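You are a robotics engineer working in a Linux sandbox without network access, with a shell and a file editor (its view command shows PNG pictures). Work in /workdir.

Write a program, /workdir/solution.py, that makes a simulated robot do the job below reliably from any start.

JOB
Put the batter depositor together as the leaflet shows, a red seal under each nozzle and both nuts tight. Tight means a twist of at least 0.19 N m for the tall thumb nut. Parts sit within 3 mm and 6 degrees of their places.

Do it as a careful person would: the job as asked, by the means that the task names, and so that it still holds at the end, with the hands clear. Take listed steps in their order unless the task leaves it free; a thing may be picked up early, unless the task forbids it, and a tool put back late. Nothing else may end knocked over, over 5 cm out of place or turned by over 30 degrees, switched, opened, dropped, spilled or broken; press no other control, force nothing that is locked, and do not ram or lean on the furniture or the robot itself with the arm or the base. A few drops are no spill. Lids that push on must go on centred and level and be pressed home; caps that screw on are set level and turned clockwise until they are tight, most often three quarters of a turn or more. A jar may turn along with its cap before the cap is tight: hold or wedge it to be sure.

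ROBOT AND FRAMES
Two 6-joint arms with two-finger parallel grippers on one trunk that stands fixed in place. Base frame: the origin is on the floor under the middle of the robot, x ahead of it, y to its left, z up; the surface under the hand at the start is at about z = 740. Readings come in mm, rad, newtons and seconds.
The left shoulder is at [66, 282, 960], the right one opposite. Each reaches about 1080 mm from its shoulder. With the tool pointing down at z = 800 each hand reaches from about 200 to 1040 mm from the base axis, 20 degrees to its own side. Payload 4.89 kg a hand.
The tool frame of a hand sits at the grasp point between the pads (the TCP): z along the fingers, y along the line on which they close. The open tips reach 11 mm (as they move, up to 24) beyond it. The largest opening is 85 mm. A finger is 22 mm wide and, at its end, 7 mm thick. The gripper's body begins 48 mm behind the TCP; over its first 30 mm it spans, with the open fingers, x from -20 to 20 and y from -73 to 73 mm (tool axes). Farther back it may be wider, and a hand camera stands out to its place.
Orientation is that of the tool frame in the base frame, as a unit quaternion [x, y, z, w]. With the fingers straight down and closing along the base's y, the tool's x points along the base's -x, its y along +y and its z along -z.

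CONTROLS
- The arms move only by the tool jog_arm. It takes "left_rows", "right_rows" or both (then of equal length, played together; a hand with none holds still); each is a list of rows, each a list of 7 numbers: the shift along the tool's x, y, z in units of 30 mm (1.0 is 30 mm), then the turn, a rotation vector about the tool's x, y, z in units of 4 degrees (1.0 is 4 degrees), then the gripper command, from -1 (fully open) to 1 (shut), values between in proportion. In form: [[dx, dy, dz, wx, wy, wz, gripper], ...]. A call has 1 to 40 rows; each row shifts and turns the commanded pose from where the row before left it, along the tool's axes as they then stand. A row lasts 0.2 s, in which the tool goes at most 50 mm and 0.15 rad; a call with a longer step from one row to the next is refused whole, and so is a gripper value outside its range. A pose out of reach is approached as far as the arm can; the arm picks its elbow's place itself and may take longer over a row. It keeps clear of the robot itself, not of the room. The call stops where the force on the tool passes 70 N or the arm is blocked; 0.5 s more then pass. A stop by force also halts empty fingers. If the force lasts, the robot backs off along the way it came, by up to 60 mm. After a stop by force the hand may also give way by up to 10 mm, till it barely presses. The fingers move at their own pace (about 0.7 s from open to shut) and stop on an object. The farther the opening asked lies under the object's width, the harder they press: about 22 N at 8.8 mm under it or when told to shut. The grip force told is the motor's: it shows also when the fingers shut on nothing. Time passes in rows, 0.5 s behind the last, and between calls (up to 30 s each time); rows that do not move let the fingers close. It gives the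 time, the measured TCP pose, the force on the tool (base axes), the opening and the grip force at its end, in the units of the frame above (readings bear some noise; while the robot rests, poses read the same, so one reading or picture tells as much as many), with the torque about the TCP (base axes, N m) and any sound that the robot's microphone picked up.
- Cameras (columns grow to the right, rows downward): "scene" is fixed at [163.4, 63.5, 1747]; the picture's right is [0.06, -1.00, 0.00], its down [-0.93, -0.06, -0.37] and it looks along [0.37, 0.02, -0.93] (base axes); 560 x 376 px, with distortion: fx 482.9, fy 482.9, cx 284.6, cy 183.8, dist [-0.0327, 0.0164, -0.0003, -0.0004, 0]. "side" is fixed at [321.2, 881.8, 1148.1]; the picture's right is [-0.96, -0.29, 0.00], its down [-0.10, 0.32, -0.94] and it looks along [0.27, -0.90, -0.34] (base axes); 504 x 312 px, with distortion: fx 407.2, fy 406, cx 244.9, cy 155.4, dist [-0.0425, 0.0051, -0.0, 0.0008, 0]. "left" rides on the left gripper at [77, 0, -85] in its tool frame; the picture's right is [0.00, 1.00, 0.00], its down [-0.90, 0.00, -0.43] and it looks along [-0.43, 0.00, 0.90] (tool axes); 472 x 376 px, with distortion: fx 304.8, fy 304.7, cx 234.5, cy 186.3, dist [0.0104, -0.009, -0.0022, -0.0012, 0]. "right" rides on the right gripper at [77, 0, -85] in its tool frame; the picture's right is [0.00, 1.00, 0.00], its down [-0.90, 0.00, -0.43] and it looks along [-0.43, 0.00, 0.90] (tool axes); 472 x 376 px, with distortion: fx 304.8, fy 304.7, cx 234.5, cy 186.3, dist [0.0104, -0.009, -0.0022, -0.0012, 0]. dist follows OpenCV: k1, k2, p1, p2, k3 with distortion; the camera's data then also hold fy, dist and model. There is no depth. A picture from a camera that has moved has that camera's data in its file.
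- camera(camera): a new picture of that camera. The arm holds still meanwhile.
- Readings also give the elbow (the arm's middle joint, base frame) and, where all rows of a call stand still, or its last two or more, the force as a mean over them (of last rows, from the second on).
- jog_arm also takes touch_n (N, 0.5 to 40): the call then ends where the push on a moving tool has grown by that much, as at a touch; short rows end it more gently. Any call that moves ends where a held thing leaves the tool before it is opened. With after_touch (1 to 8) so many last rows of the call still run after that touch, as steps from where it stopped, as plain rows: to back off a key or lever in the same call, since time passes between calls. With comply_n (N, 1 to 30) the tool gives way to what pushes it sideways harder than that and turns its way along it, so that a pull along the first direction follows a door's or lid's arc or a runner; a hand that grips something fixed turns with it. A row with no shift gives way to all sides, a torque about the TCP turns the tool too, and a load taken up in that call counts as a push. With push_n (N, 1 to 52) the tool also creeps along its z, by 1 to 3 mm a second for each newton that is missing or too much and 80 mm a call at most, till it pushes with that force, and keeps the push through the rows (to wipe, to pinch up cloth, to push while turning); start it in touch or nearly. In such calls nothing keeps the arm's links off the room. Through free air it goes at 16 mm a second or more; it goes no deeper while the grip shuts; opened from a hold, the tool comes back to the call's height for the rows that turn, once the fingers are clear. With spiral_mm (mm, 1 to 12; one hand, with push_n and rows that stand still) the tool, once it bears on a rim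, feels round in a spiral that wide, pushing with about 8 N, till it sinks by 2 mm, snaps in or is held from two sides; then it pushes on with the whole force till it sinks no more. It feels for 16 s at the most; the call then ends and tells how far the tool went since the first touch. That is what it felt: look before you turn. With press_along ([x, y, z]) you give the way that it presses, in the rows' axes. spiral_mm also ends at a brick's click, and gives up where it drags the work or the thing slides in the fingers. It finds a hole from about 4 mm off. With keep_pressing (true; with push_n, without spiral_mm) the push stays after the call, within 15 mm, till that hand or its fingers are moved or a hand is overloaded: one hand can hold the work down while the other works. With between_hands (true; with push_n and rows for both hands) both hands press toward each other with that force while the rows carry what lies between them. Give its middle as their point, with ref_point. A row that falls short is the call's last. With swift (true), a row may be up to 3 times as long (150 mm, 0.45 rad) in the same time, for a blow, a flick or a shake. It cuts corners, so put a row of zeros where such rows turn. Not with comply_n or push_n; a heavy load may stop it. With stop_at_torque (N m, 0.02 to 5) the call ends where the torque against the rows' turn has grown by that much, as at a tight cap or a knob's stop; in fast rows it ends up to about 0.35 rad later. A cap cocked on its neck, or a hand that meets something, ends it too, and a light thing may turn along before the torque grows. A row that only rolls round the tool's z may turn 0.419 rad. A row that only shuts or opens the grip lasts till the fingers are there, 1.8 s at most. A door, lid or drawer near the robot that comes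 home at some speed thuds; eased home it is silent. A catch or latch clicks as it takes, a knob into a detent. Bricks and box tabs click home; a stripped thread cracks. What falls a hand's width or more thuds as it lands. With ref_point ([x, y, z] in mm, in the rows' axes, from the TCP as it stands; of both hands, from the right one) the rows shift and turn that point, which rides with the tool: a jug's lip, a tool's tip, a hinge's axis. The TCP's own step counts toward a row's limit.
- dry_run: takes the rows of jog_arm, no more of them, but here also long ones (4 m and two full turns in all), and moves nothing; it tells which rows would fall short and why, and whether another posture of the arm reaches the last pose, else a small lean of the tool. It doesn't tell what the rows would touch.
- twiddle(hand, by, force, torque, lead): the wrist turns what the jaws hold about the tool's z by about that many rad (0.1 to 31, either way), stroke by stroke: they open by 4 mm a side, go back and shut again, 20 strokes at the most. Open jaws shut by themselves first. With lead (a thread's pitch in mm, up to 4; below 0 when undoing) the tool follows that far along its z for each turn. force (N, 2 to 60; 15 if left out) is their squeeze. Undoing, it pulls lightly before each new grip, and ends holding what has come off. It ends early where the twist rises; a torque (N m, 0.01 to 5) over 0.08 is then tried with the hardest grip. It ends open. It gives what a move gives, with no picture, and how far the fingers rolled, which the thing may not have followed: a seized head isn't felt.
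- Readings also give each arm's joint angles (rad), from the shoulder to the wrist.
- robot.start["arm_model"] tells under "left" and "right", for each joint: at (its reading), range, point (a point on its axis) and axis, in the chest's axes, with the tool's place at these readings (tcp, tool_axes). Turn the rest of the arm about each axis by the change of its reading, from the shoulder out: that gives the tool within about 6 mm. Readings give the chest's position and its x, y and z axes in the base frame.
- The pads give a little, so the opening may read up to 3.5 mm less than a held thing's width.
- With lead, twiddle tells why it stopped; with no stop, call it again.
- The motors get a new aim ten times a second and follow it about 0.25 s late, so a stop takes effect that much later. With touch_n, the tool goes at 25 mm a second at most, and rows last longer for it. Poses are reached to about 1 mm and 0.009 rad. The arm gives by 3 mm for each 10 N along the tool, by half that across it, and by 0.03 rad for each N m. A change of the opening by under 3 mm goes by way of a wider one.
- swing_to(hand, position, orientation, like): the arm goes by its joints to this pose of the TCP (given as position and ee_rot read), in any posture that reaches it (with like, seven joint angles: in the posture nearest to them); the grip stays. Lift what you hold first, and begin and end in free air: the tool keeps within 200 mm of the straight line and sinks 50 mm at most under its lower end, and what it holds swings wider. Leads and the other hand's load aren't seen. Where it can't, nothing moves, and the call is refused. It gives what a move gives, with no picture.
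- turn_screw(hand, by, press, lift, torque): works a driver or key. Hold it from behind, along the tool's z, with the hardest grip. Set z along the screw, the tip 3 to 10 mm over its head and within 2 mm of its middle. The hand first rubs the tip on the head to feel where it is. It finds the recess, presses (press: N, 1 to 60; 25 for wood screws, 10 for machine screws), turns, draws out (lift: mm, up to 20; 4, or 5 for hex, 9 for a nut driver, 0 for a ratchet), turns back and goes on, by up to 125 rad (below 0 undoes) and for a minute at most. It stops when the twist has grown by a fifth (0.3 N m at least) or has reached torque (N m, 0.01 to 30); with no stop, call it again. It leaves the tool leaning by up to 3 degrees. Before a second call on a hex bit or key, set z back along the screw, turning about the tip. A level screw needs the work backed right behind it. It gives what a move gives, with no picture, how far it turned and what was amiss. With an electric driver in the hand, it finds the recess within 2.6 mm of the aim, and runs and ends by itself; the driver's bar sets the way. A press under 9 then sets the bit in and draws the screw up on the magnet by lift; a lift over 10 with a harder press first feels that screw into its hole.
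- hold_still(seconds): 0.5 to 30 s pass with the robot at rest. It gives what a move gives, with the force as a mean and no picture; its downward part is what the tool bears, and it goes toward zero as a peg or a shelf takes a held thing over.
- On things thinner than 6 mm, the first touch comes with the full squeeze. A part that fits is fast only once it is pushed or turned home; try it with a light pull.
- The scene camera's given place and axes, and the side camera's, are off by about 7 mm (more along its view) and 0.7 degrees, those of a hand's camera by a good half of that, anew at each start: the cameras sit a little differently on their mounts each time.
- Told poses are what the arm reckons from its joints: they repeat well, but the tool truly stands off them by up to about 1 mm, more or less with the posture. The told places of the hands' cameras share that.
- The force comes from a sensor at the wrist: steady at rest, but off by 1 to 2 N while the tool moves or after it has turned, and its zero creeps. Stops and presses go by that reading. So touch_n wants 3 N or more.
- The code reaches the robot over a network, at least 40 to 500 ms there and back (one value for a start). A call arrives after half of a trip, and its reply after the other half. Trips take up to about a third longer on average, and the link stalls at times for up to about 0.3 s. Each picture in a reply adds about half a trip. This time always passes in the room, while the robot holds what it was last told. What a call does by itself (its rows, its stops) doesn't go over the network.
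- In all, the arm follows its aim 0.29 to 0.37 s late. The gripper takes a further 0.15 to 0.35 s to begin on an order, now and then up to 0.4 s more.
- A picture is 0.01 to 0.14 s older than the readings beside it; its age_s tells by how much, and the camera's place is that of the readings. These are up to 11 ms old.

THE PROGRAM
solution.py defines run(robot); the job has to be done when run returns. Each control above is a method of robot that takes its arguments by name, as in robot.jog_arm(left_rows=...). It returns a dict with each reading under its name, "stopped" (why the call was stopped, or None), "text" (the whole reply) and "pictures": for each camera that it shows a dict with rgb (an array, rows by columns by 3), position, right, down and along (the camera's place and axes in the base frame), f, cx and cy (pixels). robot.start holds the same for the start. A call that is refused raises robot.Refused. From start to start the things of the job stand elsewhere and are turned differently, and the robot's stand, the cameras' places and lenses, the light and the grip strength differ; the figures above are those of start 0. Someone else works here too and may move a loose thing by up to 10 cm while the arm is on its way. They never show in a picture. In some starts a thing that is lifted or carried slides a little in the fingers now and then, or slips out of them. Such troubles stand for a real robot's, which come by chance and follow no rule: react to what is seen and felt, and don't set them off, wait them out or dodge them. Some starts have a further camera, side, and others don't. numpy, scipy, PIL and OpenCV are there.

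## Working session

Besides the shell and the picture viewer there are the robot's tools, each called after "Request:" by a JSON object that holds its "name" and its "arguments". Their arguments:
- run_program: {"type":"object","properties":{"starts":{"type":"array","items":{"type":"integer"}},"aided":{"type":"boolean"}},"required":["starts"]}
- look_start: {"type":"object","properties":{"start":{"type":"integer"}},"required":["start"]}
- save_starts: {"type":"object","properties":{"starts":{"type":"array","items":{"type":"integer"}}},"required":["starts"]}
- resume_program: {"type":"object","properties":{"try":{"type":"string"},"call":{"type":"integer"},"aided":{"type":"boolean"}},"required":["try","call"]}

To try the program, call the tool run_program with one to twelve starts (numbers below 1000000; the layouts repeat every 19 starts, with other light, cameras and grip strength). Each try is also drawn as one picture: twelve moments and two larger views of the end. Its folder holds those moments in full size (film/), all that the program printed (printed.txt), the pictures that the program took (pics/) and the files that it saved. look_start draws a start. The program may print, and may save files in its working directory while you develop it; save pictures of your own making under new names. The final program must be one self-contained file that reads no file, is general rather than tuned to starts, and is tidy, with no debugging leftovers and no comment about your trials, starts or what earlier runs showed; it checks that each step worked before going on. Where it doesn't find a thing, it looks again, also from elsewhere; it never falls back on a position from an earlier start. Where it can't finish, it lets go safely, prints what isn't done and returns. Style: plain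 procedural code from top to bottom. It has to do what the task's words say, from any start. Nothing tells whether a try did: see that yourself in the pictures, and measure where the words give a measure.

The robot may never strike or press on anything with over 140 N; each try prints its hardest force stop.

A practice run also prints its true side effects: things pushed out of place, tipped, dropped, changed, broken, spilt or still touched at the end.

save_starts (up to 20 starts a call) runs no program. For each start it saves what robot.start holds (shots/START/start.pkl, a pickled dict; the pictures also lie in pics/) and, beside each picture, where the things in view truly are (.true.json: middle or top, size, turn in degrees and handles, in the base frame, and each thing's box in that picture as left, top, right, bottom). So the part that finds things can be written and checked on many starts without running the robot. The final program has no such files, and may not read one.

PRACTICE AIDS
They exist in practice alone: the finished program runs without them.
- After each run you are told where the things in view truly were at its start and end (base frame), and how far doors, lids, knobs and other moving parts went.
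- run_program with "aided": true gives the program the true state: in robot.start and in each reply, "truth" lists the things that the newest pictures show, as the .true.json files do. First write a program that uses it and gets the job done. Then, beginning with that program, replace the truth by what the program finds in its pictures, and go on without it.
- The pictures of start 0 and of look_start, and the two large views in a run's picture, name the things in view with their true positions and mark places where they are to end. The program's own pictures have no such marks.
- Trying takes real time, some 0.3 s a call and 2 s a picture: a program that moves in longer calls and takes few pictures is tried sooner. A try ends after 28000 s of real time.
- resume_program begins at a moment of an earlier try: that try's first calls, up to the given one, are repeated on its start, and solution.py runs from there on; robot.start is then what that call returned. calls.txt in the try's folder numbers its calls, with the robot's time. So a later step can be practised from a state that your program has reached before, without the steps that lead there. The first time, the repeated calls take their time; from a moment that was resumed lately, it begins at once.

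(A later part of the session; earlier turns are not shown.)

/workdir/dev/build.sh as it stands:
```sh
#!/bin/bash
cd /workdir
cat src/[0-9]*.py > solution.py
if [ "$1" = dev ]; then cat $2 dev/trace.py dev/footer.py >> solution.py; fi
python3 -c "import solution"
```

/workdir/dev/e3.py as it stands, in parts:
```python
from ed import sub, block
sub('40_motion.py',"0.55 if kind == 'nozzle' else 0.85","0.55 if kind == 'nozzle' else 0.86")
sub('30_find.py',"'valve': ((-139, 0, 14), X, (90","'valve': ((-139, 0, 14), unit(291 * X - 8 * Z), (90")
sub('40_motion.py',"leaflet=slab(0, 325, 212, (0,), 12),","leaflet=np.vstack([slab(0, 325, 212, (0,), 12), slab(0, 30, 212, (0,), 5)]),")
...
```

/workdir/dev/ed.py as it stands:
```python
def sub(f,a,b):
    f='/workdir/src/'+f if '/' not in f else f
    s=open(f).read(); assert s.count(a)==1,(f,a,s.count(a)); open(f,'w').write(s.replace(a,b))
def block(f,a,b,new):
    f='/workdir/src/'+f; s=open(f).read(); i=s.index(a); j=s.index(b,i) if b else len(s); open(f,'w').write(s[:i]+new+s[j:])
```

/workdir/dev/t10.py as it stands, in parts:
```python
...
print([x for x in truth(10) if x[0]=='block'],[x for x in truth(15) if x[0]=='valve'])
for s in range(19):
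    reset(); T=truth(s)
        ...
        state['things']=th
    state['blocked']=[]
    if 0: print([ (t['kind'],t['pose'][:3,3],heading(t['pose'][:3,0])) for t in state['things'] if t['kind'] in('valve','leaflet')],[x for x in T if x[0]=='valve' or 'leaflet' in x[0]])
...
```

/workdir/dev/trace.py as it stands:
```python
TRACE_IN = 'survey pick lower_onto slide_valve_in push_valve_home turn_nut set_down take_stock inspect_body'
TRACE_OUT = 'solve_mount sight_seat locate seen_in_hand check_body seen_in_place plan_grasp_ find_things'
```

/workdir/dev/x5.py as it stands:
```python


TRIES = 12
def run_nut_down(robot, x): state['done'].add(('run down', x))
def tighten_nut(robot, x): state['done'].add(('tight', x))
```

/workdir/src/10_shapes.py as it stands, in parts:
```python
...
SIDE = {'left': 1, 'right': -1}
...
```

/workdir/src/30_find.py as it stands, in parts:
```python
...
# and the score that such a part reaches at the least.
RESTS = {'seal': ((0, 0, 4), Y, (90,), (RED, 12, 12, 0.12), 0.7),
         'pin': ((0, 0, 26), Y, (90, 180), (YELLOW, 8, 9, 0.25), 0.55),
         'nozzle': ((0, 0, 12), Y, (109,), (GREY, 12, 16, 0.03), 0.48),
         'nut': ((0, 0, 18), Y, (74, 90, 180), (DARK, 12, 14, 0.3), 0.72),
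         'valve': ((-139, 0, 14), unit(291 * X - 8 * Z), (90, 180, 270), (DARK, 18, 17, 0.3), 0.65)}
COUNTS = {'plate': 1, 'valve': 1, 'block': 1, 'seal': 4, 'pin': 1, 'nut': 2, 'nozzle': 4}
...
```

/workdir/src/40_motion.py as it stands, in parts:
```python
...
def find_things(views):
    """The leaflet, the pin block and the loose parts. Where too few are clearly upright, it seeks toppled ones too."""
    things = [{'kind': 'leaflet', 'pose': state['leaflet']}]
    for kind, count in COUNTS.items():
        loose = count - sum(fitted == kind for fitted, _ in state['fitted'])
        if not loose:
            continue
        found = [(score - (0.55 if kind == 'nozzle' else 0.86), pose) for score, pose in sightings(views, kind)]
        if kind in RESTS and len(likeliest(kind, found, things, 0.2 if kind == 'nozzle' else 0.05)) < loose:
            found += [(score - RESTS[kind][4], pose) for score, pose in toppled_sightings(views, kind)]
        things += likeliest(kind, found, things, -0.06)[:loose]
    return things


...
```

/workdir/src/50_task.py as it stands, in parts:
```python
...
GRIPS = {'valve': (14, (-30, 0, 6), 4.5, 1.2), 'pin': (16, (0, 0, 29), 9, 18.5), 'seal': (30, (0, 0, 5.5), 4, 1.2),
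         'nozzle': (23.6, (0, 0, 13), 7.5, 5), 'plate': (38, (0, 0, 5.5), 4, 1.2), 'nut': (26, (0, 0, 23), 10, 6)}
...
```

```bash
cd /workdir/dev; cat o1 | cut -c1-200; cut -c1-230 o2; cat /tmp/bash_jobs.1000/833d6927c938/stdout; ps aux | grep "t9\|t17" | head -3
```

```text
== 017_start38
valve [0] t1/163 0:0.92[T0e1] 0:0.67[X469,-178] 0:0.62[X383,-187] 180:0.58[T0e2] 90:0.53[T0e7]
seal [0, 0, 0, 0] t1/1 0:0.99[T0e1] 0:0.99[T0e1] 0:0.99[T0e1] 0:0.88[T0e1] 90:0.51[T0e14] 90:0.45[T0e14] 90:0.45[T0e13] 90:0.41[T0e11] 90:0.41[T0e11]
pin [90] t0/1 0:0.73[bronze] 0:0.70[X693,-532] 90:0.67[T90e0] 0:0.66[T90e18] 180:0.55[T90e13]
nut [180, 74] t4/20 180:0.95[T180e0] 74:0.85[T74e1] 0:0.71[T180e5] 180:0.69[seal] 90:0.69[T74e1] 180:0.68[seal] 180:0.61[grindi]
nozzle [0, 0, 0, 109] t5/17 0:0.93[T0e1] 0:0.91[T0e1] 0:0.86[T0e1] 109:0.67[T109e0] 0:0.62[bronze] 0:0.52[X513,72] 0:0.49[X510,233] 0:0.48[X521,270] 0:0.45[plate] 0:0.44[X563,-159] 0:0.43[X509,287]
== 017_start39
valve [0] t1/179 0:0.92[T0e2] 180:0.64[T0e3] 0:0.63[X500,-166] 0:0.61[X506,-80] 90:0.55[T0e8]
seal [0, 180, 0, 0] t1/2 0:0.99[T0e0] 0:0.99[T180e1] 0:0.99[T0e0] 0:0.99[T0e0] 90:0.44[T0e13] 90:0.36[T180e13] 90:0.33[T0e13]
pin [90] t1/2 0:0.74[bronze] 0:0.71[X694,-533] 90:0.55[T90e2] 180:0.50[T90e13] 0:0.46[T90e10]
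nut [180, 180] t5/27 180:0.95[T180e1] 180:0.95[T180e1] 0:0.80[T180e3] 0:0.75[T180e3] 180:0.61[grindi] 0:0.57[bronze] 180:0.56[seal]
nozzle [0, 109, 0, 109] t9/21 0:0.95[T0e2] 0:0.86[T0e1] 109:0.72[T109e1] 109:0.63[T109e1] 0:0.60[bronze] 0:0.53[block] 0:0.50[X509,94] 0:0.47[X515,13] 0:0.44[nut] 0:0.41[X492,-202] 0:0.41[X516,-3]
== 017_start40
valve [0] t1/184 0:0.95[T0e0] 180:0.65[T0e4] 90:0.65[T0e5] 0:0.64[X806,-237] 90:0.62[T0e5]
seal [0, 0, 0, 0] t1/1 0:0.99[T0e1] 0:0.99[T0e1] 0:0.99[T0e1] 0:0.99[T0e1] 90:0.44[T0e13] 90:0.44[T0e13] 90:0.42[T0e12] 90:0.40[T0e13] 90:0.38[T0e14]
pin [90] t0/2 0:0.76[X796,-531] 0:0.76[bronze] 0:0.68[T90e14] 90:0.66[T90e1] 180:0.51[T90e13]
nut [90, 180] t6/23 180:0.96[T180e1] 90:0.86[T90e0] 0:0.73[T180e3] 0:0.71[grindi] 74:0.62[T90e2] 0:0.60[T90e10] 180:0.60[grindi]
nozzle [0, 109, 0, 109] t6/26 0:0.96[T0e1] 0:0.83[T0e0] 109:0.73[T109e1] 109:0.63[T109e1] 0:0.61[bronze] 0:0.53[X570,84] 0:0.46[X514,113] 0:0.45[X377,198] 0:0.44[valve] 0:0.44[nut] 109:0.43[X741,-365]
== 017_start41
valve [90] t1/162 90:0.78[T90e3] 90:0.67[T90e4] 180:0.66[T90e11] 90:0.52[X956,-487] 180:0.51[X1003,-478]
seal [0, 0, 90, 0] t1/2 0:0.99[T0e1] 0:0.99[T0e1] 0:0.99[T0e1] 90:0.77[T90e2] 90:0.39[T0e12] 90:0.35[T0e13] 90:0.34[T0e14]
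pin [90] t0/2 0:0.71[bronze] 90:0.60[T90e0] 180:0.55[T90e13] 0:0.55[T90e22]
nut [74, 90] t7/21 90:0.84[T90e1] 74:0.76[T74e1] 74:0.74[T90e2] 90:0.73[T74e2] 90:0.63[seal] 74:0.55[seal] 0:0.54[T90e13]
nozzle [109, 0, 0, 109] t5/19 0:0.90[T0e1] 0:0.88[T0e2] 109:0.67[T109e0] 109:0.64[T109e1] 0:0.52[X586,106] 0:0.51[bronze] 109:0.49[nut] 0:0.45[X572,121] 0:0.44[T109e13] 109:0.43[X241,-70] 0:0.42[X377,
== 016_start23
valve [] t2/117 0:0.37[plate] 90:0.36[X599,-308] 180:0.35[X684,-124] 0:0.33[X380,49] 90:0.33[X686,-126]
seal [] t1/0 0:0.37[bronze]
pin [] t1/1 0:0.77[X692,-634] 0:0.72[bronze] 0:0.38[X629,110] 180:0.36[bronze] 0:0.31[X657,111]
nut [0, 0] t5/20 0:0.97[T0e1] 0:0.97[T0e0] 180:0.66[grindi] 0:0.61[X696,-635] 0:0.60[bronze] 180:0.55[T0e1] 0:0.54[grindi]
nozzle [109] t8/18 109:0.61[T109e1] 0:0.58[block] 0:0.51[bronze] 0:0.46[X694,-628] 109:0.44[grindi] 0:0.43[T109e12] 0:0.41[nut] 0:0.41[X334,179] 109:0.41[bronze] 109:0.40[bronze] 109:0.40[bronze]
== 016_start24
valve [] t2/185 0:0.44[plate] 90:0.43[X1039,-435] 0:0.43[plate] 90:0.42[X1017,-441] 90:0.41[X968,-440]
seal [] t1/0 0:0.33[bronze]
pin [] t1/1 0:0.74[X849,-583] 0:0.70[bronze] 0:0.42[X760,116] 180:0.36[bronze]
nut [0, 0] t6/22 0:0.97[T0e1] 0:0.97[T0e1] 180:0.71[grindi] 0:0.64[grindi] 74:0.63[grindi] 0:0.59[bronze] 180:0.58[T0e1]
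nozzle [0, 108, 0] t7/21 0:0.89[T0e2] 0:0.81[T0e2] 0:0.49[X591,147] 0:0.49[bronze] 0:0.49[X458,-8] 0:0.46[X560,108] 0:0.45[plate] 0:0.45[bronze] 0:0.45[X495,35] 0:0.44[plate] 0:0.43[X834,-567]
[] [('valve', array([ 544., -383.,  754.]), 173.0)]
== 0 15 body [602.  84.] 92 val:r[(477, 87), (547, 71)] pin:l[sg2] sea:l sea:l sea:l sea:l noz:r noz:r noz:r noz:r pla:lg6 nut:r nut:r Traceback (most recent call last):
  File "/workdir/dev/t10.py", line 41, in <module>
    g=grasp_pose('nut',state['body']@seat,pointing(heading(state['body'][:3,0])-90-90*SIDE[hand])); print(hand[0],np.round(posture(hand,g)),end='')
TypeError: grasp_pose() missing 1 required positional argument: 'grip'
agent     4574  0.0  0.0   4320  2672 ?        S    04:53   0:00 grep t9\|t17
```

```bash
cd /workdir/dev; kill -- -$(cat /tmp/bash_jobs.1000/833d6927c938/pid); python3 - <<'E'
from ed import *
sub('40_motion.py',"0.55 if kind == 'nozzle' else 0.86","0.48 if kind == 'nozzle' else 0.8")
sub('40_motion.py',"0.2 if kind == 'nozzle' else 0.05)","{'nozzle': 0.25, 'nut': 0.11}.get(kind, 0))")
sub('40_motion.py',"things, -0.06)","things, 0)")
sub('30_find.py',"0.12), 0.7)","0.12), 0.62)")
sub('30_find.py',"0.25), 0.55)","0.25), 0.45)")
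sub('30_find.py',"0.03), 0.48)","0.03), 0.41)")
sub('30_find.py',"0.3), 0.72)","0.3), 0.65)")
sub('30_find.py',"0.3), 0.65)}","0.3), 0.58)}")
sub('/workdir/dev/t10.py',"-90-90*SIDE[hand])); print","-90-90*SIDE[hand]),GRIPS['nut']); print")
E
(time python3 t10.py > o2 2>&1 & timeout 560 python3 -u t9.py; wait); cut -c1-230 o2
```

```text
1 ['0.76', '0.51', '0.52'] [-3.8  0.2] -0.4 0.39 0.22 15 [] t32
2 ['0.70', '0.55', '0.59'] [-1.9 -4.1] -0.2 0.19 0.28 15 [] t32
3 ['0.87', '0.53', '0.61'] [3.1 0.9] -0.2 0.27 0.3 15 [] t59
5 ['0.82', '0.53', '0.59'] [ 4.1 -2.4] 0.3 0.22 0.22 15 [] t29
8 ['0.90', '0.58', '0.57'] [-0.6  1.1] -0.3 0.31 0.16 15 [] t60
10 ['0.88', '0.60', '0.63'] [-1.8 -4.7] -0.5 0.18 0.31 15 [('block', array([780.,  96.]))] t33
11 ['0.95', '0.56', '0.51'] [ 0.5 -2.1] 0.2 0.26 0.19 15 [] t26
12 ['0.92', '0.55', '0.54'] [ 5.5 -1.9] -0.1 0.25 0.16 15 [] t26
15 ['0.81', '0.57', '0.62'] [ 0.1 -4.3] 0.1 0.17 0.25 15 [('valve', array([ 547., -383.]))] t25
16 ['0.88', '0.57', '0.65'] [-1.4  2.4] -0.1 0.24 0.21 15 [] t24
17 ['0.81', '0.56', '0.64'] [ 5.1 -3.5] -0.4 0.3 0.3 15 [] t26
18 ['0.66', '0.51', '0.45'] [-1.9  3.9] -0.2 0.56 0.29 15 [] t49
[] [('valve', array([ 544., -383.,  754.]), 173.0)]
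== 0 15 body [602.  84.] 92 val:r[(477, 87), (547, 71)] pin:l[sg2] sea:l sea:l sea:l sea:l noz:r noz:r noz:r noz:r pla:lg6 nut:r nut:r r [581.  24.  68.]l [494. -10. -78.]
== 1 15 body [606.  24.] 93 val:r[(469, 94), (521, 77)] pin:r[sg2] sea:l sea:l sea:l sea:l noz:r noz:r noz:r noz:r pla:l nut:r nut:r r [553.  19.  73.]l [522. -15. -72.]
== 2 15 body [780.  60.] 99 val:r[(682, 97), (709, 84)] pin:l[sg2] sea:l sea:l sea:l sea:l noz:l noz:r noz:r noz:r pla:l nut:r nut:l r [731.  17.  81.]l [653.  -9. -72.]
== 3 15 body [666.  -0.] 90 val:r[(509, 93), (558, 78)] pin:l[sg2] sea:l sea:l sea:l sea:r noz:r noz:r noz:r noz:rp8 pla:l nut:r nut:r r [589.  16.  74.]l [588. -16. -74.]
== 4 15 body [621. -33.] 86 val:r[(437, -87), (494, -104)] pin:l[sg2] sea:l sea:l sea:l sea:lp8g4 noz:r noz:r noz:r noz:rp8 pla:l nut:r nut:r r [528.  14.  72.]l [572. -19. -75.]
== 5 15 body [751. -26.] 89 val:r[(582, 94), (624, 80)] pin:l[sg2] sea:l sea:l sea:l sea:l noz:r noz:l noz:r noz:rp16 pla:l nut:r nut:r r [651.  12.  77.]l [677. -16. -76.]
== 6 13 body [715.  50.] 90 Traceback (most recent call last):
  File "/workdir/dev/t10.py", line 19, in <module>
    plans=[(plan_grasp(t,seat),t) for t in state['things'] if t['kind']==kind]
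            ~~~~~~~~~~^^^^^^^^
  File "sol", line 965, in plan_grasp
  File "sol", line 623, in obstacles
KeyError: 'leaflet'
real	3m58.619s
user	3m47.011s
sys	0m7.911s
```

```bash
cd /workdir/dev; sed -i "s/    state\['blocked'\]=\[\]/    state['blocked']=[]; state.setdefault('leaflet',None)/; s/for s in range(19)/for s in range(6,19)/" t10.py; (nohup python3 -u t10.py > o2 2>&1 &) ; cd ..; rm -rf runs/00[1-6]_*/pics runs/00[89]_*/pics runs/01[0-7]_*/pics; dev/build.sh dev dev/x5.py; df -h . | tail -1
```

```text
/dev/vda        252G  3.2G   79G   4% /
```

Request:
{"name": "run_program", "arguments": {"starts": [21,22,23,24,30,33], "aided": true}}

```text
start 21: the program ran to its end; ended at 748 s after 285 calls; force stops 0; side effects: none; picture: runs/018_start21/film.png
truly, at the start (base frame, mm): depositor body middle [780.0, 61.0, 793.0], turned -81.0 degrees; slide valve middle [789.0, -293.0, 754.0], turned -114.0 degrees; stop pin middle [749.0, 320.0, 757.0], turned 83.0 degrees; red seal middle [878.0, 328.0, 744.0], turned 106.0 degrees; steel nozzle middle [650.0, 138.0, 759.0], turned 19.0 degrees; red seal middle [638.0, 26.0, 744.0], turned 148.0 degrees; steel nozzle middle [637.0, -325.0, 759.0], turned 130.0 degrees; red seal middle [756.0, 245.0, 744.0], turned 46.0 degrees; steel nozzle middle [524.0, -127.0, 759.0], turned 61.0 degrees; red seal middle [685.0, 254.0, 744.0], turned 70.0 degrees; steel nozzle middle [638.0, -216.0, 759.0], turned 161.0 degrees; clamp plate middle [451.0, 149.0, 744.0], turned -25.0 degrees; tall thumb nut middle [623.0, -143.0, 754.0], turned 22.0 degrees; tall thumb nut middle [543.0, -227.0, 754.0], turned 19.0 degrees; pin block middle [830.0, 245.0, 751.0], turned -90.0 degrees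; grinding cone middle [625.0, -510.0, 751.0], turned -90.0 degrees
truly, at the end (base frame, mm): depositor body middle [780.0, 61.0, 793.0], turned -81.0 degrees; slide valve middle [780.0, 60.0, 804.0], turned -81.0 degrees; stop pin middle [759.0, 197.0, 801.0], turned 63.0 degrees; red seal middle [783.0, 40.0, 816.0], turned 83.0 degrees; steel nozzle middle [770.0, 123.0, 839.0], turned -3.0 degrees; red seal middle [770.0, 123.0, 816.0], turned 130.0 degrees; steel nozzle middle [789.0, -2.0, 839.0], turned 169.0 degrees; red seal middle [776.0, 82.0, 816.0], turned 54.0 degrees; steel nozzle middle [776.0, 81.0, 839.0], turned 100.0 degrees; red seal middle [789.0, -1.0, 816.0], turned 50.0 degrees; steel nozzle middle [783.0, 40.0, 839.0], turned -160.0 degrees; clamp plate middle [779.0, 61.0, 828.0], turned -81.0 degrees; tall thumb nut middle [797.0, -48.0, 852.0], turned 59.0 degrees; tall thumb nut middle [762.0, 169.0, 852.0], turned -3.0 degrees; grinding cone middle [625.0, -510.0, 751.0], turned -90.0 degrees; flour drawer middle [642.0, -606.0, 760.0], turned -84.0 degrees
Trouble: the seal is not where it was.
The last look does not confirm the valve at +0 mm.
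The depositor is put together and both nuts are tight.

start 22: the program ran to its end; ended at 684 s after 258 calls; force stops 0; side effects: none; picture: runs/018_start22/film.png
truly, at the start (base frame, mm): depositor body middle [665.0, 0.0, 793.0], turned -90.0 degrees; slide valve middle [460.0, -284.0, 754.0], turned -39.0 degrees; stop pin middle [688.0, 208.0, 757.0], turned 161.0 degrees; red seal middle [777.0, 105.0, 744.0], turned 29.0 degrees; steel nozzle middle [486.0, -29.0, 759.0], turned -106.0 degrees; red seal middle [779.0, -1.0, 744.0], turned -160.0 degrees; steel nozzle middle [775.0, -213.0, 759.0], turned 78.0 degrees; red seal middle [833.0, 285.0, 744.0], turned 15.0 degrees; steel nozzle middle [966.0, -302.0, 759.0], turned -66.0 degrees; red seal middle [550.0, 46.0, 744.0], turned -141.0 degrees; steel nozzle middle [656.0, -222.0, 759.0], turned -120.0 degrees; clamp plate middle [469.0, 152.0, 744.0], turned -16.0 degrees; tall thumb nut middle [855.0, -275.0, 754.0], turned 34.0 degrees; tall thumb nut middle [876.0, -329.0, 754.0], turned 165.0 degrees; pin block middle [780.0, 195.0, 751.0], turned -90.0 degrees; grinding ring middle [655.0, -550.0, 755.0], turned -90.0 degrees
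truly, at the end (base frame, mm): depositor body middle [665.0, 0.0, 793.0], turned -90.0 degrees; slide valve middle [665.0, -1.0, 804.0], turned -90.0 degrees; stop pin middle [665.0, 138.0, 801.0], turned 147.0 degrees; red seal middle [665.0, -21.0, 816.0], turned -1.0 degrees; steel nozzle middle [665.0, -21.0, 839.0], turned -76.0 degrees; red seal middle [665.0, 63.0, 816.0], turned -133.0 degrees; steel nozzle middle [665.0, 21.0, 839.0], turned 107.0 degrees; red seal middle [665.0, -63.0, 816.0], turned -15.0 degrees; steel nozzle middle [665.0, -63.0, 839.0], turned -36.0 degrees; red seal middle [665.0, 21.0, 816.0], turned -169.0 degrees; steel nozzle middle [665.0, 63.0, 839.0], turned -91.0 degrees; clamp plate middle [665.0, 1.0, 828.0], turned -90.0 degrees; tall thumb nut middle [665.0, -110.0, 852.0], turned 65.0 degrees; tall thumb nut middle [665.0, 110.0, 852.0], turned -164.0 degrees; grinding cone middle [575.0, -560.0, 751.0], turned -90.0 degrees; flour drawer middle [592.0, -656.0, 760.0], turned -84.0 degrees
The depositor is put together and both nuts are tight.

start 23: the program ran to its end; ended at 682 s after 287 calls; force stops 0; side effects: none; picture: runs/018_start23/film.png
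truly, at the start (base frame, mm): depositor body middle [621.0, -33.0, 793.0], turned -94.0 degrees; slide valve middle [393.0, -171.0, 754.0], turned 33.0 degrees; stop pin middle [858.0, 183.0, 757.0], turned 48.0 degrees; red seal middle [722.0, 88.0, 744.0], turned -86.0 degrees; steel nozzle middle [461.0, -374.0, 759.0], turned -3.0 degrees; red seal middle [512.0, 166.0, 744.0], turned -2.0 degrees; steel nozzle middle [640.0, -212.0, 759.0], turned -178.0 degrees; red seal middle [706.0, 282.0, 744.0], turned -116.0 degrees; steel nozzle middle [712.0, -432.0, 759.0], turned -125.0 degrees; red seal middle [597.0, 196.0, 744.0], turned -14.0 degrees; steel nozzle middle [580.0, -233.0, 759.0], turned 72.0 degrees; clamp plate middle [374.0, 90.0, 744.0], turned -65.0 degrees; tall thumb nut middle [495.0, -314.0, 754.0], turned -13.0 degrees; tall thumb nut middle [678.0, -268.0, 754.0], turned -102.0 degrees; bronze bush middle [695.0, -585.0, 760.0], turned -90.0 degrees; pin block middle [730.0, 145.0, 751.0], turned -90.0 degrees
truly, at the end (base frame, mm): depositor body middle [621.0, -33.0, 793.0], turned -94.0 degrees; slide valve middle [621.0, -34.0, 804.0], turned -94.0 degrees; stop pin middle [629.0, 104.0, 801.0], turned 30.0 degrees; steel nozzle middle [622.0, -13.0, 839.0], turned 24.0 degrees; red seal middle [620.0, -54.0, 816.0], turned -35.0 degrees; steel nozzle middle [617.0, -96.0, 839.0], turned 148.0 degrees; red seal middle [622.0, -12.0, 816.0], turned -149.0 degrees; steel nozzle middle [620.0, -54.0, 839.0], turned -99.0 degrees; red seal middle [617.0, -96.0, 816.0], turned -48.0 degrees; steel nozzle middle [625.0, 29.0, 839.0], turned 99.0 degrees; clamp plate middle [621.0, -34.0, 828.0], turned -94.0 degrees; tall thumb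 nut middle [614.0, -143.0, 852.0], turned 14.0 degrees; tall thumb nut middle [628.0, 77.0, 852.0], turned -76.0 degrees; grinding cone middle [525.0, -610.0, 751.0], turned -90.0 degrees; grinding ring middle [605.0, -600.0, 755.0], turned -90.0 degrees; vanilla ganache disc middle [635.0, 542.0, 748.0], turned -90.0 degrees
Trouble: the valve is not where it was.
The depositor is put together and both nuts are tight.

start 24: the program ran to its end; ended at 617 s after 250 calls; force stops 0; side effects: none; picture: runs/018_start24/film.png
truly, at the start (base frame, mm): depositor body middle [750.0, -26.0, 793.0], turned -92.0 degrees; slide valve middle [593.0, -229.0, 754.0], turned -172.0 degrees; stop pin middle [826.0, 274.0, 757.0], turned 75.0 degrees; red seal middle [755.0, 162.0, 744.0], turned -89.0 degrees; steel nozzle middle [993.0, -307.0, 759.0], turned -31.0 degrees; red seal middle [866.0, 341.0, 744.0], turned 40.0 degrees; steel nozzle middle [937.0, -386.0, 759.0], turned -35.0 degrees; red seal middle [787.0, 231.0, 744.0], turned 179.0 degrees; steel nozzle middle [874.0, 49.0, 759.0], turned -159.0 degrees; red seal middle [709.0, 348.0, 744.0], turned -30.0 degrees; steel nozzle middle [867.0, -47.0, 759.0], turned 165.0 degrees; clamp plate middle [530.0, 71.0, 744.0], turned -130.0 degrees; tall thumb nut middle [631.0, -300.0, 754.0], turned 157.0 degrees; tall thumb nut middle [797.0, -193.0, 754.0], turned -98.0 degrees
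truly, at the end (base frame, mm): depositor body middle [750.0, -26.0, 793.0], turned -92.0 degrees; slide valve middle [750.0, -26.0, 804.0], turned -92.0 degrees; stop pin middle [754.0, 112.0, 801.0], turned 44.0 degrees; red seal middle [752.0, 37.0, 816.0], turned -91.0 degrees; steel nozzle middle [749.0, -89.0, 839.0], turned -2.0 degrees; steel nozzle middle [752.0, 37.0, 839.0], turned -7.0 degrees; red seal middle [750.0, -47.0, 816.0], turned 147.0 degrees; steel nozzle middle [751.0, -5.0, 839.0], turned 169.0 degrees; red seal middle [749.0, -89.0, 816.0], turned -61.0 degrees; steel nozzle middle [750.0, -47.0, 839.0], turned -168.0 degrees; clamp plate middle [750.0, -25.0, 828.0], turned -91.0 degrees; tall thumb nut middle [747.0, -136.0, 852.0], turned -173.0 degrees; tall thumb nut middle [753.0, 84.0, 852.0], turned -136.0 degrees; grinding cone middle [675.0, -560.0, 751.0], turned -90.0 degrees
The depositor is put together and both nuts are tight.

start 30: the program ran to its end; ended at 969 s after 409 calls; force stops 0; side effects: none; picture: runs/018_start30/film.png
truly, at the start (base frame, mm): depositor body middle [812.0, -54.0, 793.0], turned 105.0 degrees; slide valve middle [630.0, -329.0, 754.0], turned 92.0 degrees; stop pin middle [948.0, 180.0, 757.0], turned 41.0 degrees; red seal middle [630.0, 42.0, 744.0], turned 138.0 degrees; steel nozzle middle [819.0, -306.0, 759.0], turned 38.0 degrees; red seal middle [757.0, 245.0, 744.0], turned -155.0 degrees; steel nozzle middle [735.0, -352.0, 759.0], turned 1.0 degrees; red seal middle [713.0, 165.0, 744.0], turned 134.0 degrees; steel nozzle middle [965.0, -373.0, 759.0], turned -115.0 degrees; red seal middle [946.0, 245.0, 744.0], turned -37.0 degrees; steel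 nozzle middle [747.0, -260.0, 759.0], turned 162.0 degrees; clamp plate middle [552.0, 204.0, 744.0], turned -62.0 degrees; tall thumb nut middle [689.0, -237.0, 754.0], turned 45.0 degrees; tall thumb nut middle [825.0, -391.0, 754.0], turned -166.0 degrees; grinding cone middle [675.0, -610.0, 751.0], turned -90.0 degrees; grinding ring middle [755.0, -600.0, 755.0], turned -90.0 degrees
truly, at the end (base frame, mm): depositor body middle [812.0, -54.0, 793.0], turned 105.0 degrees; slide valve middle [812.0, -54.0, 804.0], turned -75.0 degrees; stop pin middle [776.0, 79.0, 801.0], turned 27.0 degrees; red seal middle [829.0, -114.0, 816.0], turned -178.0 degrees; steel nozzle middle [807.0, -34.0, 839.0], turned 84.0 degrees; red seal middle [806.0, -33.0, 816.0], turned -171.0 degrees; steel nozzle middle [818.0, -74.0, 839.0], turned 46.0 degrees; red seal middle [817.0, -74.0, 816.0], turned 180.0 degrees; steel nozzle middle [829.0, -115.0, 839.0], turned -69.0 degrees; red seal middle [795.0, 7.0, 816.0], turned -62.0 degrees; steel nozzle middle [795.0, 7.0, 839.0], turned -153.0 degrees; clamp plate middle [739.0, -74.0, 747.0], turned -75.0 degrees; tall thumb nut middle [689.0, -237.0, 754.0], turned 45.0 degrees; tall thumb nut middle [825.0, -391.0, 754.0], turned -166.0 degrees; grinding cone middle [675.0, -610.0, 751.0], turned -90.0 degrees
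Trouble: the grip on the plate is lost.
The plate has slipped out of the fingers.
Trouble: no hand can get at the plate.
Trouble: no hand can get at the plate.
Trouble: no hand can get at the plate.
Trouble: no hand can get at the plate.
Trouble: no hand can get at the plate.
Not done: plate at +0 mm, nut at -110 mm, nut at +110 mm, run down at +110 mm, tight at -110 mm, tight at +110 mm.

start 33: the program ran to its end; ended at 618 s after 250 calls; force stops 0; side effects: none; picture: runs/018_start33/film.png
truly, at the start (base frame, mm): depositor body middle [708.0, 78.0, 793.0], turned -96.0 degrees; slide valve middle [491.0, -167.0, 754.0], turned 39.0 degrees; stop pin middle [814.0, 339.0, 757.0], turned 65.0 degrees; red seal middle [615.0, 336.0, 744.0], turned 112.0 degrees; steel nozzle middle [737.0, -387.0, 759.0], turned 81.0 degrees; red seal middle [711.0, 408.0, 744.0], turned 28.0 degrees; steel nozzle middle [818.0, 73.0, 759.0], turned 89.0 degrees; red seal middle [703.0, 304.0, 744.0], turned 56.0 degrees; steel nozzle middle [713.0, -184.0, 759.0], turned 52.0 degrees; red seal middle [530.0, 243.0, 744.0], turned -1.0 degrees; steel nozzle middle [871.0, -308.0, 759.0], turned -74.0 degrees; clamp plate middle [597.0, 172.0, 744.0], turned -92.0 degrees; tall thumb nut middle [775.0, -280.0, 754.0], turned 125.0 degrees; tall thumb nut middle [552.0, -21.0, 754.0], turned 141.0 degrees; pin block middle [830.0, 245.0, 751.0], turned -90.0 degrees
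truly, at the end (base frame, mm): depositor body middle [708.0, 78.0, 793.0], turned -95.0 degrees; slide valve middle [707.0, 77.0, 804.0], turned -95.0 degrees; stop pin middle [721.0, 215.0, 801.0], turned 31.0 degrees; red seal middle [702.0, 15.0, 816.0], turned 76.0 degrees; steel nozzle middle [710.0, 98.0, 839.0], turned 106.0 degrees; red seal middle [710.0, 98.0, 816.0], turned -8.0 degrees; steel nozzle middle [702.0, 15.0, 839.0], turned 54.0 degrees; red seal middle [705.0, 57.0, 816.0], turned 19.0 degrees; steel nozzle middle [714.0, 140.0, 839.0], turned 77.0 degrees; red seal middle [714.0, 141.0, 816.0], turned -37.0 degrees; steel nozzle middle [706.0, 57.0, 839.0], turned -49.0 degrees; clamp plate middle [708.0, 77.0, 828.0], turned -95.0 degrees; tall thumb nut middle [697.0, -32.0, 852.0], turned 159.0 degrees; tall thumb nut middle [718.0, 187.0, 852.0], turned 106.0 degrees; grinding cone middle [625.0, -510.0, 751.0], turned -90.0 degrees; flour drawer middle [642.0, -606.0, 760.0], turned -84.0 degrees
The depositor is put together and both nuts are tight.
```

```bash
cd /workdir/dev; cut -c1-200 o2; python3 summ.py '018_*' | cut -c1-150 | grep -vE "^#[0-9]+ v[0-9]+ \w+ \w e\(-?[01] -?[01] -?[01] t[01]\) T-?[01]\.[0-9] mT$"; grep -n -B14 -A4 "grip on the plate" ../runs/018_start30/log.txt | cut -c1-200 | head -40
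```

```text
[] [('valve', array([ 544., -383.,  754.]), 173.0)]
== 6 13 body [715.  50.] 90 val:r[(567, -91), (624, -105)] pin:l[sg2] sea:l sea:l sea:l sea:l noz:r noz:r noz:r noz:r pla:r nut:r nut:r r [654.  18.  72.]l [612. -11. -79.]
== 7 14 body [615.  65.] 89 val:r[(468, -94), (541, -110)] pin:l[sg2] sea:l sea:l sea:r sea:r noz:r noz:r noz:r noz:r pla:l nut:r nut:rp16g6 r [576.  23.  66.]l [518. -11. -80.]
== 8 15 body [644. -98.] 89 val:r[(473, 102), (500, 85)] pin:r[sg2] sea:l sea:l sea:l sea:l noz:r noz:r noz:r noz:l pla:l nut:r nut:r r [528.   7.  82.]l [621. -24. -67.]
== 9 14 body [ 715. -100.] 90 val:r[(550, 102), (572, 87)] pin:l[sg2] sea:l sea:l sea:l sea:lp16g2 noz:r noz:r noz:l noz:rp8 pla:l nut:r nut:rp8g7 r [596.   7.  83.]l [679. -22. -68.]
== 10 15 body [661. -94.] 91 val:r[(500, -77), (523, -93)] pin:r[sg2] sea:l sea:l sea:l sea:l noz:r noz:r noz:r noz:r pla:l nut:r nut:r r [549.   8.  83.]l [630. -23. -66.]
== 11 15 body [811. -53.] 105 val:r[(734, -69), (717, -81)] pin:lp8[sg2] sea:r sea:r sea:l sea:l noz:r noz:r noz:r noz:rp8 pla:r nut:r nut:r r [729.   9.  96.]l [716. -17. -57.]
== 12 15 body [783. -44.] 90 val:r[(621, 96), (653, 83)] pin:lp8[sg2] sea:r sea:l sea:l sea:lp24 noz:r noz:r noz:r noz:r pla:l nut:r nut:r r [677.  10.  80.]l [710. -16. -73.]
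== 13 14 body [726.  52.] 87 val:r[(562, 85), (628, 71)] pin:l[sg2] sea:l sea:l sea:l sea:l noz:r noz:r noz:r noz:r pla:l nut:r nut:lp16g4 r [660.  18.  69.]l [627. -10. -83.]
== 14 14 body [708.  78.] 84 val:r[(535, -100), (617, -114)] pin:l[sg2] sea:l sea:l sea:l sea:l noz:r noz:r noz:r noz:l pla:l nut:r nut:l r [653.  21.  63.]l [607.  -8. -88.]
== 15 15 body [ 615. -150.] 90 val:r[(454, 109), (464, 92)] pin:l[sg2] sea:l sea:l sea:l sea:r noz:r noz:r noz:r noz:r pla:l nut:r nut:r r [489.   3.  88.]r [581.  23.  67.]
== 16 15 body [ 665. -150.] 90 val:r[(502, -72), (512, -89)] pin:lg9[sg2] sea:l sea:l sea:l sea:l noz:r noz:r noz:r noz:l pla:l nut:r nut:rp8 r [535.   2.  88.]r [622.  21.  69.]
== 17 15 body [657. 105.] 90 val:r[(526, 83), (600, 69)] pin:l[sg2] sea:l sea:l sea:l sea:l noz:r noz:r noz:r noz:l pla:l nut:r nut:r r [634.  24.  66.]l [541.  -7. -83.]
== 18 15 body [607. -64.] 87 val:r[(426, -82), (472, -100)] pin:r[sg2] sea:l sea:l sea:l sea:l noz:r noz:l noz:r noz:rp16g3 pla:l nut:r nut:r r [504.  11.  76.]l [576. -23. -70.]
===== 018_start21
241-#200 seen_in_place [v59] nozzle <-63.0 0.0 80.0 y0.0 z(0.0 0.0)> -> True
242-#200 > pick  plate <0.0 0.0 84.0 y0.0 z(0.0 0.0)>
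243- #201 ~  r 19  <552.8 203.1 808.9 y118.3 z(0.0 -0.0)v> F [0.2, 0.0, 0.8] T [0.0, 0.02, 0.0] w 52.4 0.0 t 492.9 
244- #202 locate v60 plate <552.4 202.8 740.0 y-61.5 z(0.0 0.0)> -> [<552.7 203.4 740.0 y-61.4 z(0.0 0.0)> 0.99]
245- #203 ~  r 2  <552.9 202.9 799.8 y118.8 z(0.0 -0.0)v> F [-0.6, 0.0, 1.1] T [0.0, -0.08, 0.01] w 52.4 0.1 t 494.6 
246- #204 +  r 8 {'touch_n': 6} <552.7 203.8 764.4 y118.2 z(0.0 -0.0)v> F [0.4, 0.1, -0.1] T [-0.01, 0.06, 0.0] w 52.4 0.1 t 497.3 
247- #205 ~  r 2  <552.7 203.8 764.4 y118.2 z(0.1 0.1)v> F [-0.2, 0.5, 0.0] T [0.0, 0.07, 0.0] w 38.0 41.0 t 499.6 
248-#205 > lower_onto  <0.0 0.0 84.0 y180.0 z(0.0 0.0)>
249- #206 ~  r 20  <764.4 -67.5 913.4 y105.5 z(0.0 -0.2)v> F [-0.1, -0.1, -1.9] T [0.02, -0.01, -0.01] w 38.0 40.6 t 504.5 
250- #207 TRUTH clamp plate [764.0, -67.0, 893.0] -74.00 tilt 0
251- #207 seen_in_hand v61 -> <0.4 0.0 24.4 y180.0 z(-0.1 -0.0)v>
252- #207 check_body [v61] -> True
253- #207 sight_seat  <0.0 0.0 84.0 y180.0 z(0.0 0.0)> [0 50 65] -> <811.9 -54.5 848.6 y105.3 z(-0.0 0.1)v>
254- #208 +  r 6  <807.2 -55.1 905.2 y105.4 z(-0.2 0.3)v> F [-0.4, 0.5, -0.5] T [-0.06, -0.05, 0.0] w 3.2 1.9 t 506.7 stopped in row 6 (right hand): the held thing left the tool
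255: #208 ! lower_onto RuntimeError('the grip on the plate is lost')
256-#208 > take_stock  plate
257- #209 + hold_still r 0 {'seconds': 1.0} <807.6 -55.4 904.3 y105.4 z(-0.3 0.2)v> F [-0.3, 0.4, -0.4] T [-0.03, -0.06, -0.01] w 0.0 32.9 t 508.5 
258- #209 > survey 
259-  #210 ~  r 22  <380.6 -501.2 1069.8 y0.3 z(0.0 -0.1)v> F [-0.4, -0.6, -4.7] T [0.14, -0.07, -0.05] w 0.0 32.9 t 513.9 Traceback (most recent call last):
  File "/workdir/dev/summ.py", line 12, in <module>
    out+=f"\n#{m[1]} v{m[2]} {h['kind']} {h['hand'][0]}"+(f" p{skew(np.eye(4),h['pose']):.0f}" if skew(np.eye(4),h['pose'])>3 else '')
                                                                                                  ~~~~^^^^^^^^^^^^^^^^^^^^^
TypeError: skew() takes 1 positional argument but 2 were given
```

View /workdir/runs/018_start30/film.png

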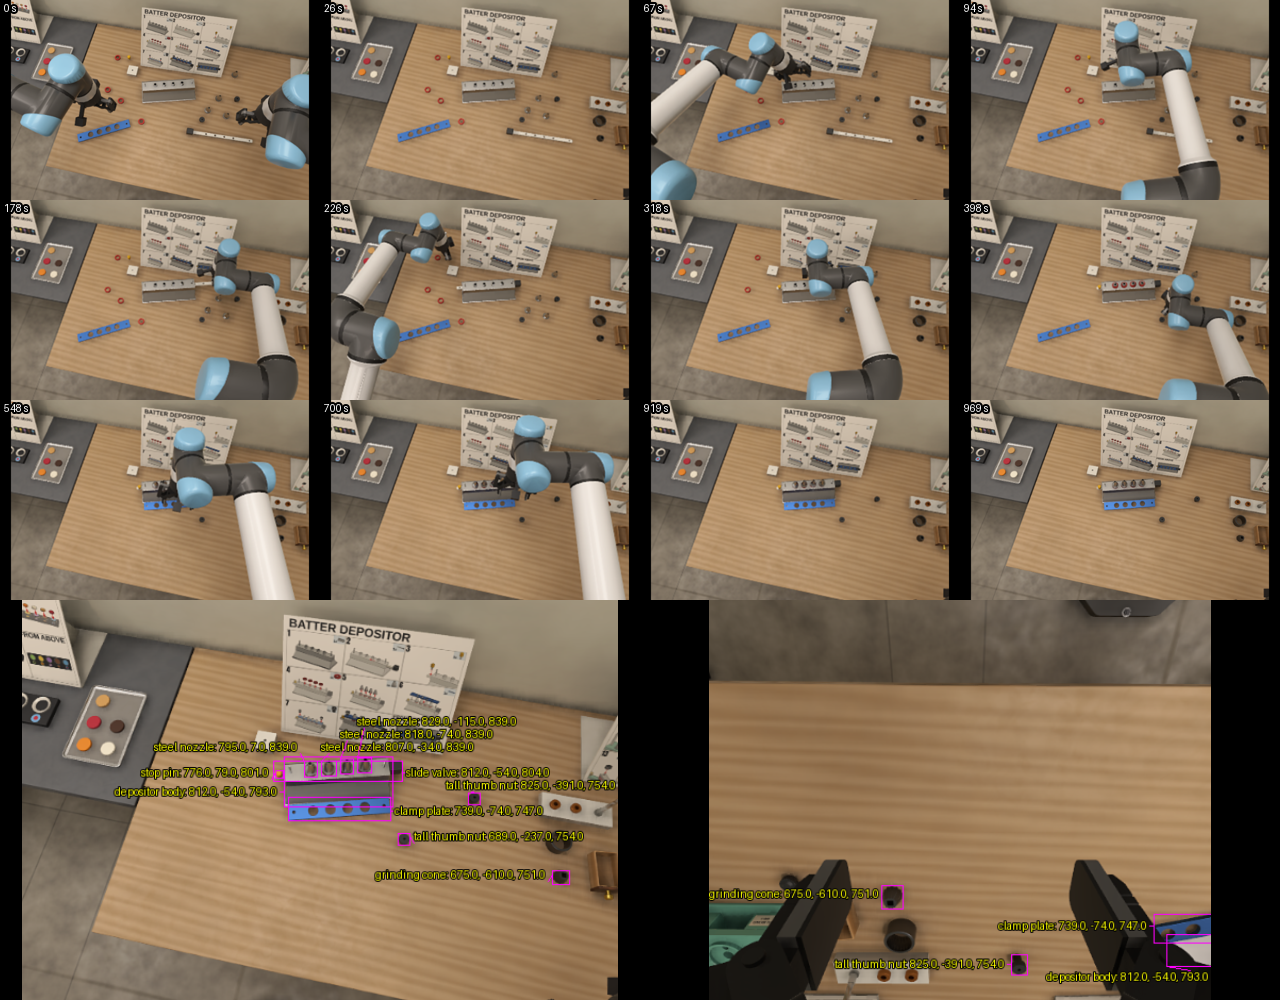

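```bash
cd /workdir/dev; sed -i "s/skew(np.eye(4),h\['pose'\])/skew(h['pose'])/g" summ.py; python3 summ.py '018_*' | cut -c1-150 | grep -vE "^#[0-9]+ v[0-9]+ \w+ \w e\(-?[01] -?[01] -?[01] t[01]\) (T-?[01]\.[0-9] )?mT$"; for s in 23 24 30 32 33; do grep -B4 "is lost" ../runs/016_start$s/log.txt | grep -E "~|\+" | sed -E 's/F \[.*\] w/w/' | cut -c1-170; echo; done
```

```text
===== 018_start21

#109 v37 seal l e(-0 -0 -1 t1) T13.5 S-0.5(0.9) mT
#122 v40 seal l e(1 0 -1 t2) T10.4 S-1.8(1.4) mT
#135 v43 seal l e(-1 -0 -1 t1) SEEN(-0.1 0.4 -2.2 a-0.2) T1.8 mT
#142 ! pick RuntimeError('the seal is not where it was') seaT seaT seaT seaF
#184 v62 seal l e(1 0 0 t0) T14.1 S-0.1(1.3) mT
#210 v68 nozzle r e(2 1 -0 t0) T-0.5 mT
#222 v71 nozzle r e(2 -1 0 t0) T-0.4 mT
#273 v83 nut l e(-0 -0 0 t1) T-0.2 mT valF pinT nozT nozT nozT nozT plaT nutT nutT
===== 018_start22

#109 v37 seal l e(1 -0 -1 t1) T14.7 S-0.7(1.1) mT
#122 v40 seal l e(1 0 -1 t0) T13.4 S0.3(1.3) mT
#135 v43 seal l e(-0 -0 -1 t1) T14.0 S-0.9(0.7) mT
#149 v46 seal r e(1 -1 -1 t1) T12.2 S-1.7(0.9) mT
#162 v49 nozzle r e(2 -1 0 t0) T-0.3 mT
#174 v52 nozzle r e(3 -1 -1 t0) T-0.7 mT
#186 v55 nozzle r e(2 -1 0 t1) T-0.5 mT
#198 v58 nozzle r p7 e(3 0 -1 t0) T5.6 S-0.8(1.2) mT
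#212 v61 plate l e(1 -0 -1 t0) T1.7 W0.2 mF plaT
#232 v67 nut r e(2 -1 0 t0) T6.8 S-0.9(1.3) mT
#245 v70 nut r e(2 0 -1 t0) T-1.1 mT valT pinT nozT nozT nozT nozT plaT nutT nutT
===== 018_start23

#63 ! pick RuntimeError('the valve is not where it was') valF
#147 v54 seal l e(0 0 -0 t1) T13.6 S-0.8(0.4) mT
#172 v60 seal l e(-0 -0 -1 t0) T13.5 S-0.5(0.5) mT
#185 v63 seal l e(0 -0 -1 t2) T13.6 S-0.6(0.3) mT
#235 v75 nozzle r p8 e(1 -1 0 t0) T0.4 mT
#248 v78 plate l e(0 0 0 t0) T1.9 W0.4 mT
#262 v81 nut r e(-0 -1 0 t0) T6.9 S-0.3(1.4) mT
#275 v84 nut r e(0 -1 0 t0) T-0.1 mT valT pinT nozT nozT nozT nozT plaT nutT nutT
===== 018_start24

#121 v40 seal l e(-0 -1 0 t0) T13.2 S-0.5(0.9) mT
#146 v46 seal l e(0 -1 -1 t2) T13.2 S-0.9(0.6) mT
#173 v52 nozzle l e(0 1 0 t0) T6.0 S0.0(1.8) mT
#199 v58 nozzle r p16 e(1 -0 -0 t1) T-0.3 mT
#225 v64 nut r e(0 -0 -0 t1) T6.5 S-0.2(0.4) mT
#238 v67 nut r e(-0 0 -0 t0) T-0.2 mT valT pinT nozT nozT nozT nozT plaT nutT nutT
===== 018_start30

#89 v33 pin l p8 e(2 0 0 t0) T-0.2 mT
#120 v40 seal r e(-1 0 -1 t0) T13.3 S-0.7(0.9) mT
#171 v52 nozzle r e(1 -0 2 t0) SEEN(0.0 0.3 3.4 a-0.1) T-0.8 mT
#195 v58 nozzle r p8 e(-1 0 -0 t0) T0.0 mT
#207 v61 plate r e(-1 0 -0 t0)
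#208 ! lower_onto RuntimeError('the grip on the plate is lost') nozT nozT nozT nozT plaF
#243 ! pick RuntimeError('no hand can get at the plate') nozT nozT nozT nozT plaF
#276 ! pick RuntimeError('no hand can get at the plate') nozT nozT nozT nozT plaF
#309 ! pick RuntimeError('no hand can get at the plate') nozT nozT nozT nozT plaF
#342 ! pick RuntimeError('no hand can get at the plate') nozT nozT nozT nozT plaF
#375 ! pick RuntimeError('no hand can get at the plate') nozT nozT nozT nozT plaF
===== 018_start33

#89 v33 pin l e(2 0 -0 t0) T-0.5 mT
#109 v37 seal l e(2 0 -2 t3) T12.2 S-1.4(0.4) mT
#122 v40 seal l e(1 0 0 t0) T13.4 S-0.5(0.7) mT
#135 v43 seal l e(1 1 -1 t1) T13.4 S-1.1(0.5) mT
#210 v61 plate l e(1 -0 -0 t0) T1.5 W0.0 mT
#224 v64 nut r e(1 0 -0 t1) T6.2 S-0.6(1.3) mT
#238 v67 nut l e(1 0 0 t0) T-0.1 mT valT pinT nozT nozT nozT nozT plaT nutT nutT
 #192 +  r 8 {'touch_n': 6} <640.9 -213.9 770.5 y120.1 z(-4.0 6.7)v> w 37.5 0.1 t 418.4 
 #193 ~  r 2  <641.1 -214.1 770.4 y120.1 z(-4.0 7.1)v> w 23.5 31.3 t 420.0 
 #194 +  r 17  <632.4 -171.1 925.3 y107.3 z(-2.6 7.3)v> w 0.0 24.8 t 423.0 heard: thud | stopped in row 12 (right hand): the held thing left the tool

 #170 +  l 8 {'touch_n': 6} <875.0 48.1 770.2 y-59.8 z(0.1 -0.3)v> w 38.1 0.1 t 400.7 
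 #171 ~  l 2  <875.0 47.9 770.5 y-59.7 z(0.2 0.1)v> w 23.2 26.4 t 402.4 
 #172 +  l 16  <861.8 52.5 912.2 y-59.8 z(0.5 0.1)v> w 0.0 22.2 t 404.7 stopped in row 8 (left hand): the held thing left the tool

 #194 +  r 9 {'touch_n': 6} <963.2 -375.2 769.9 y59.9 z(4.0 6.7)v> w 37.6 0.0 t 459.8 
 #195 ~  r 2  <963.3 -375.2 770.0 y59.9 z(4.0 6.7)v> w 23.6 40.8 t 461.5 
 #196 +  r 20  <928.4 -314.6 922.0 y70.8 z(2.4 6.7)v> w 0.0 33.5 t 464.6 heard: thud | stopped in row 12 (right hand): the held thing left the tool

 #193 +  r 8 {'touch_n': 6} <435.6 -67.5 770.2 y59.9 z(-0.4 0.2)v> w 37.2 0.0 t 417.3 
 #194 ~  r 2  <435.7 -67.5 770.2 y59.9 z(-0.4 0.2)v> w 23.2 35.4 t 419.0 
 #195 +  r 21  <477.6 -58.5 925.5 y63.9 z(0.0 0.0)v> w 0.0 26.4 t 421.8 heard: thud | stopped in row 11 (right hand): the held thing left the tool

 #223 +  r 8 {'touch_n': 6} <775.7 -279.5 776.2 y59.6 z(-0.2 -0.1)v> w 39.9 0.1 t 523.7 
 #224 ~  r 2  <775.9 -280.4 776.6 y59.6 z(-0.1 -0.1)v> w 25.5 33.4 t 525.4 
 #225 +  r 20  <761.7 -233.7 923.5 y64.7 z(-0.2 -0.1)v> w 0.0 26.4 t 528.4 heard: thud | stopped in row 12 (right hand): the held thing left the tool
```

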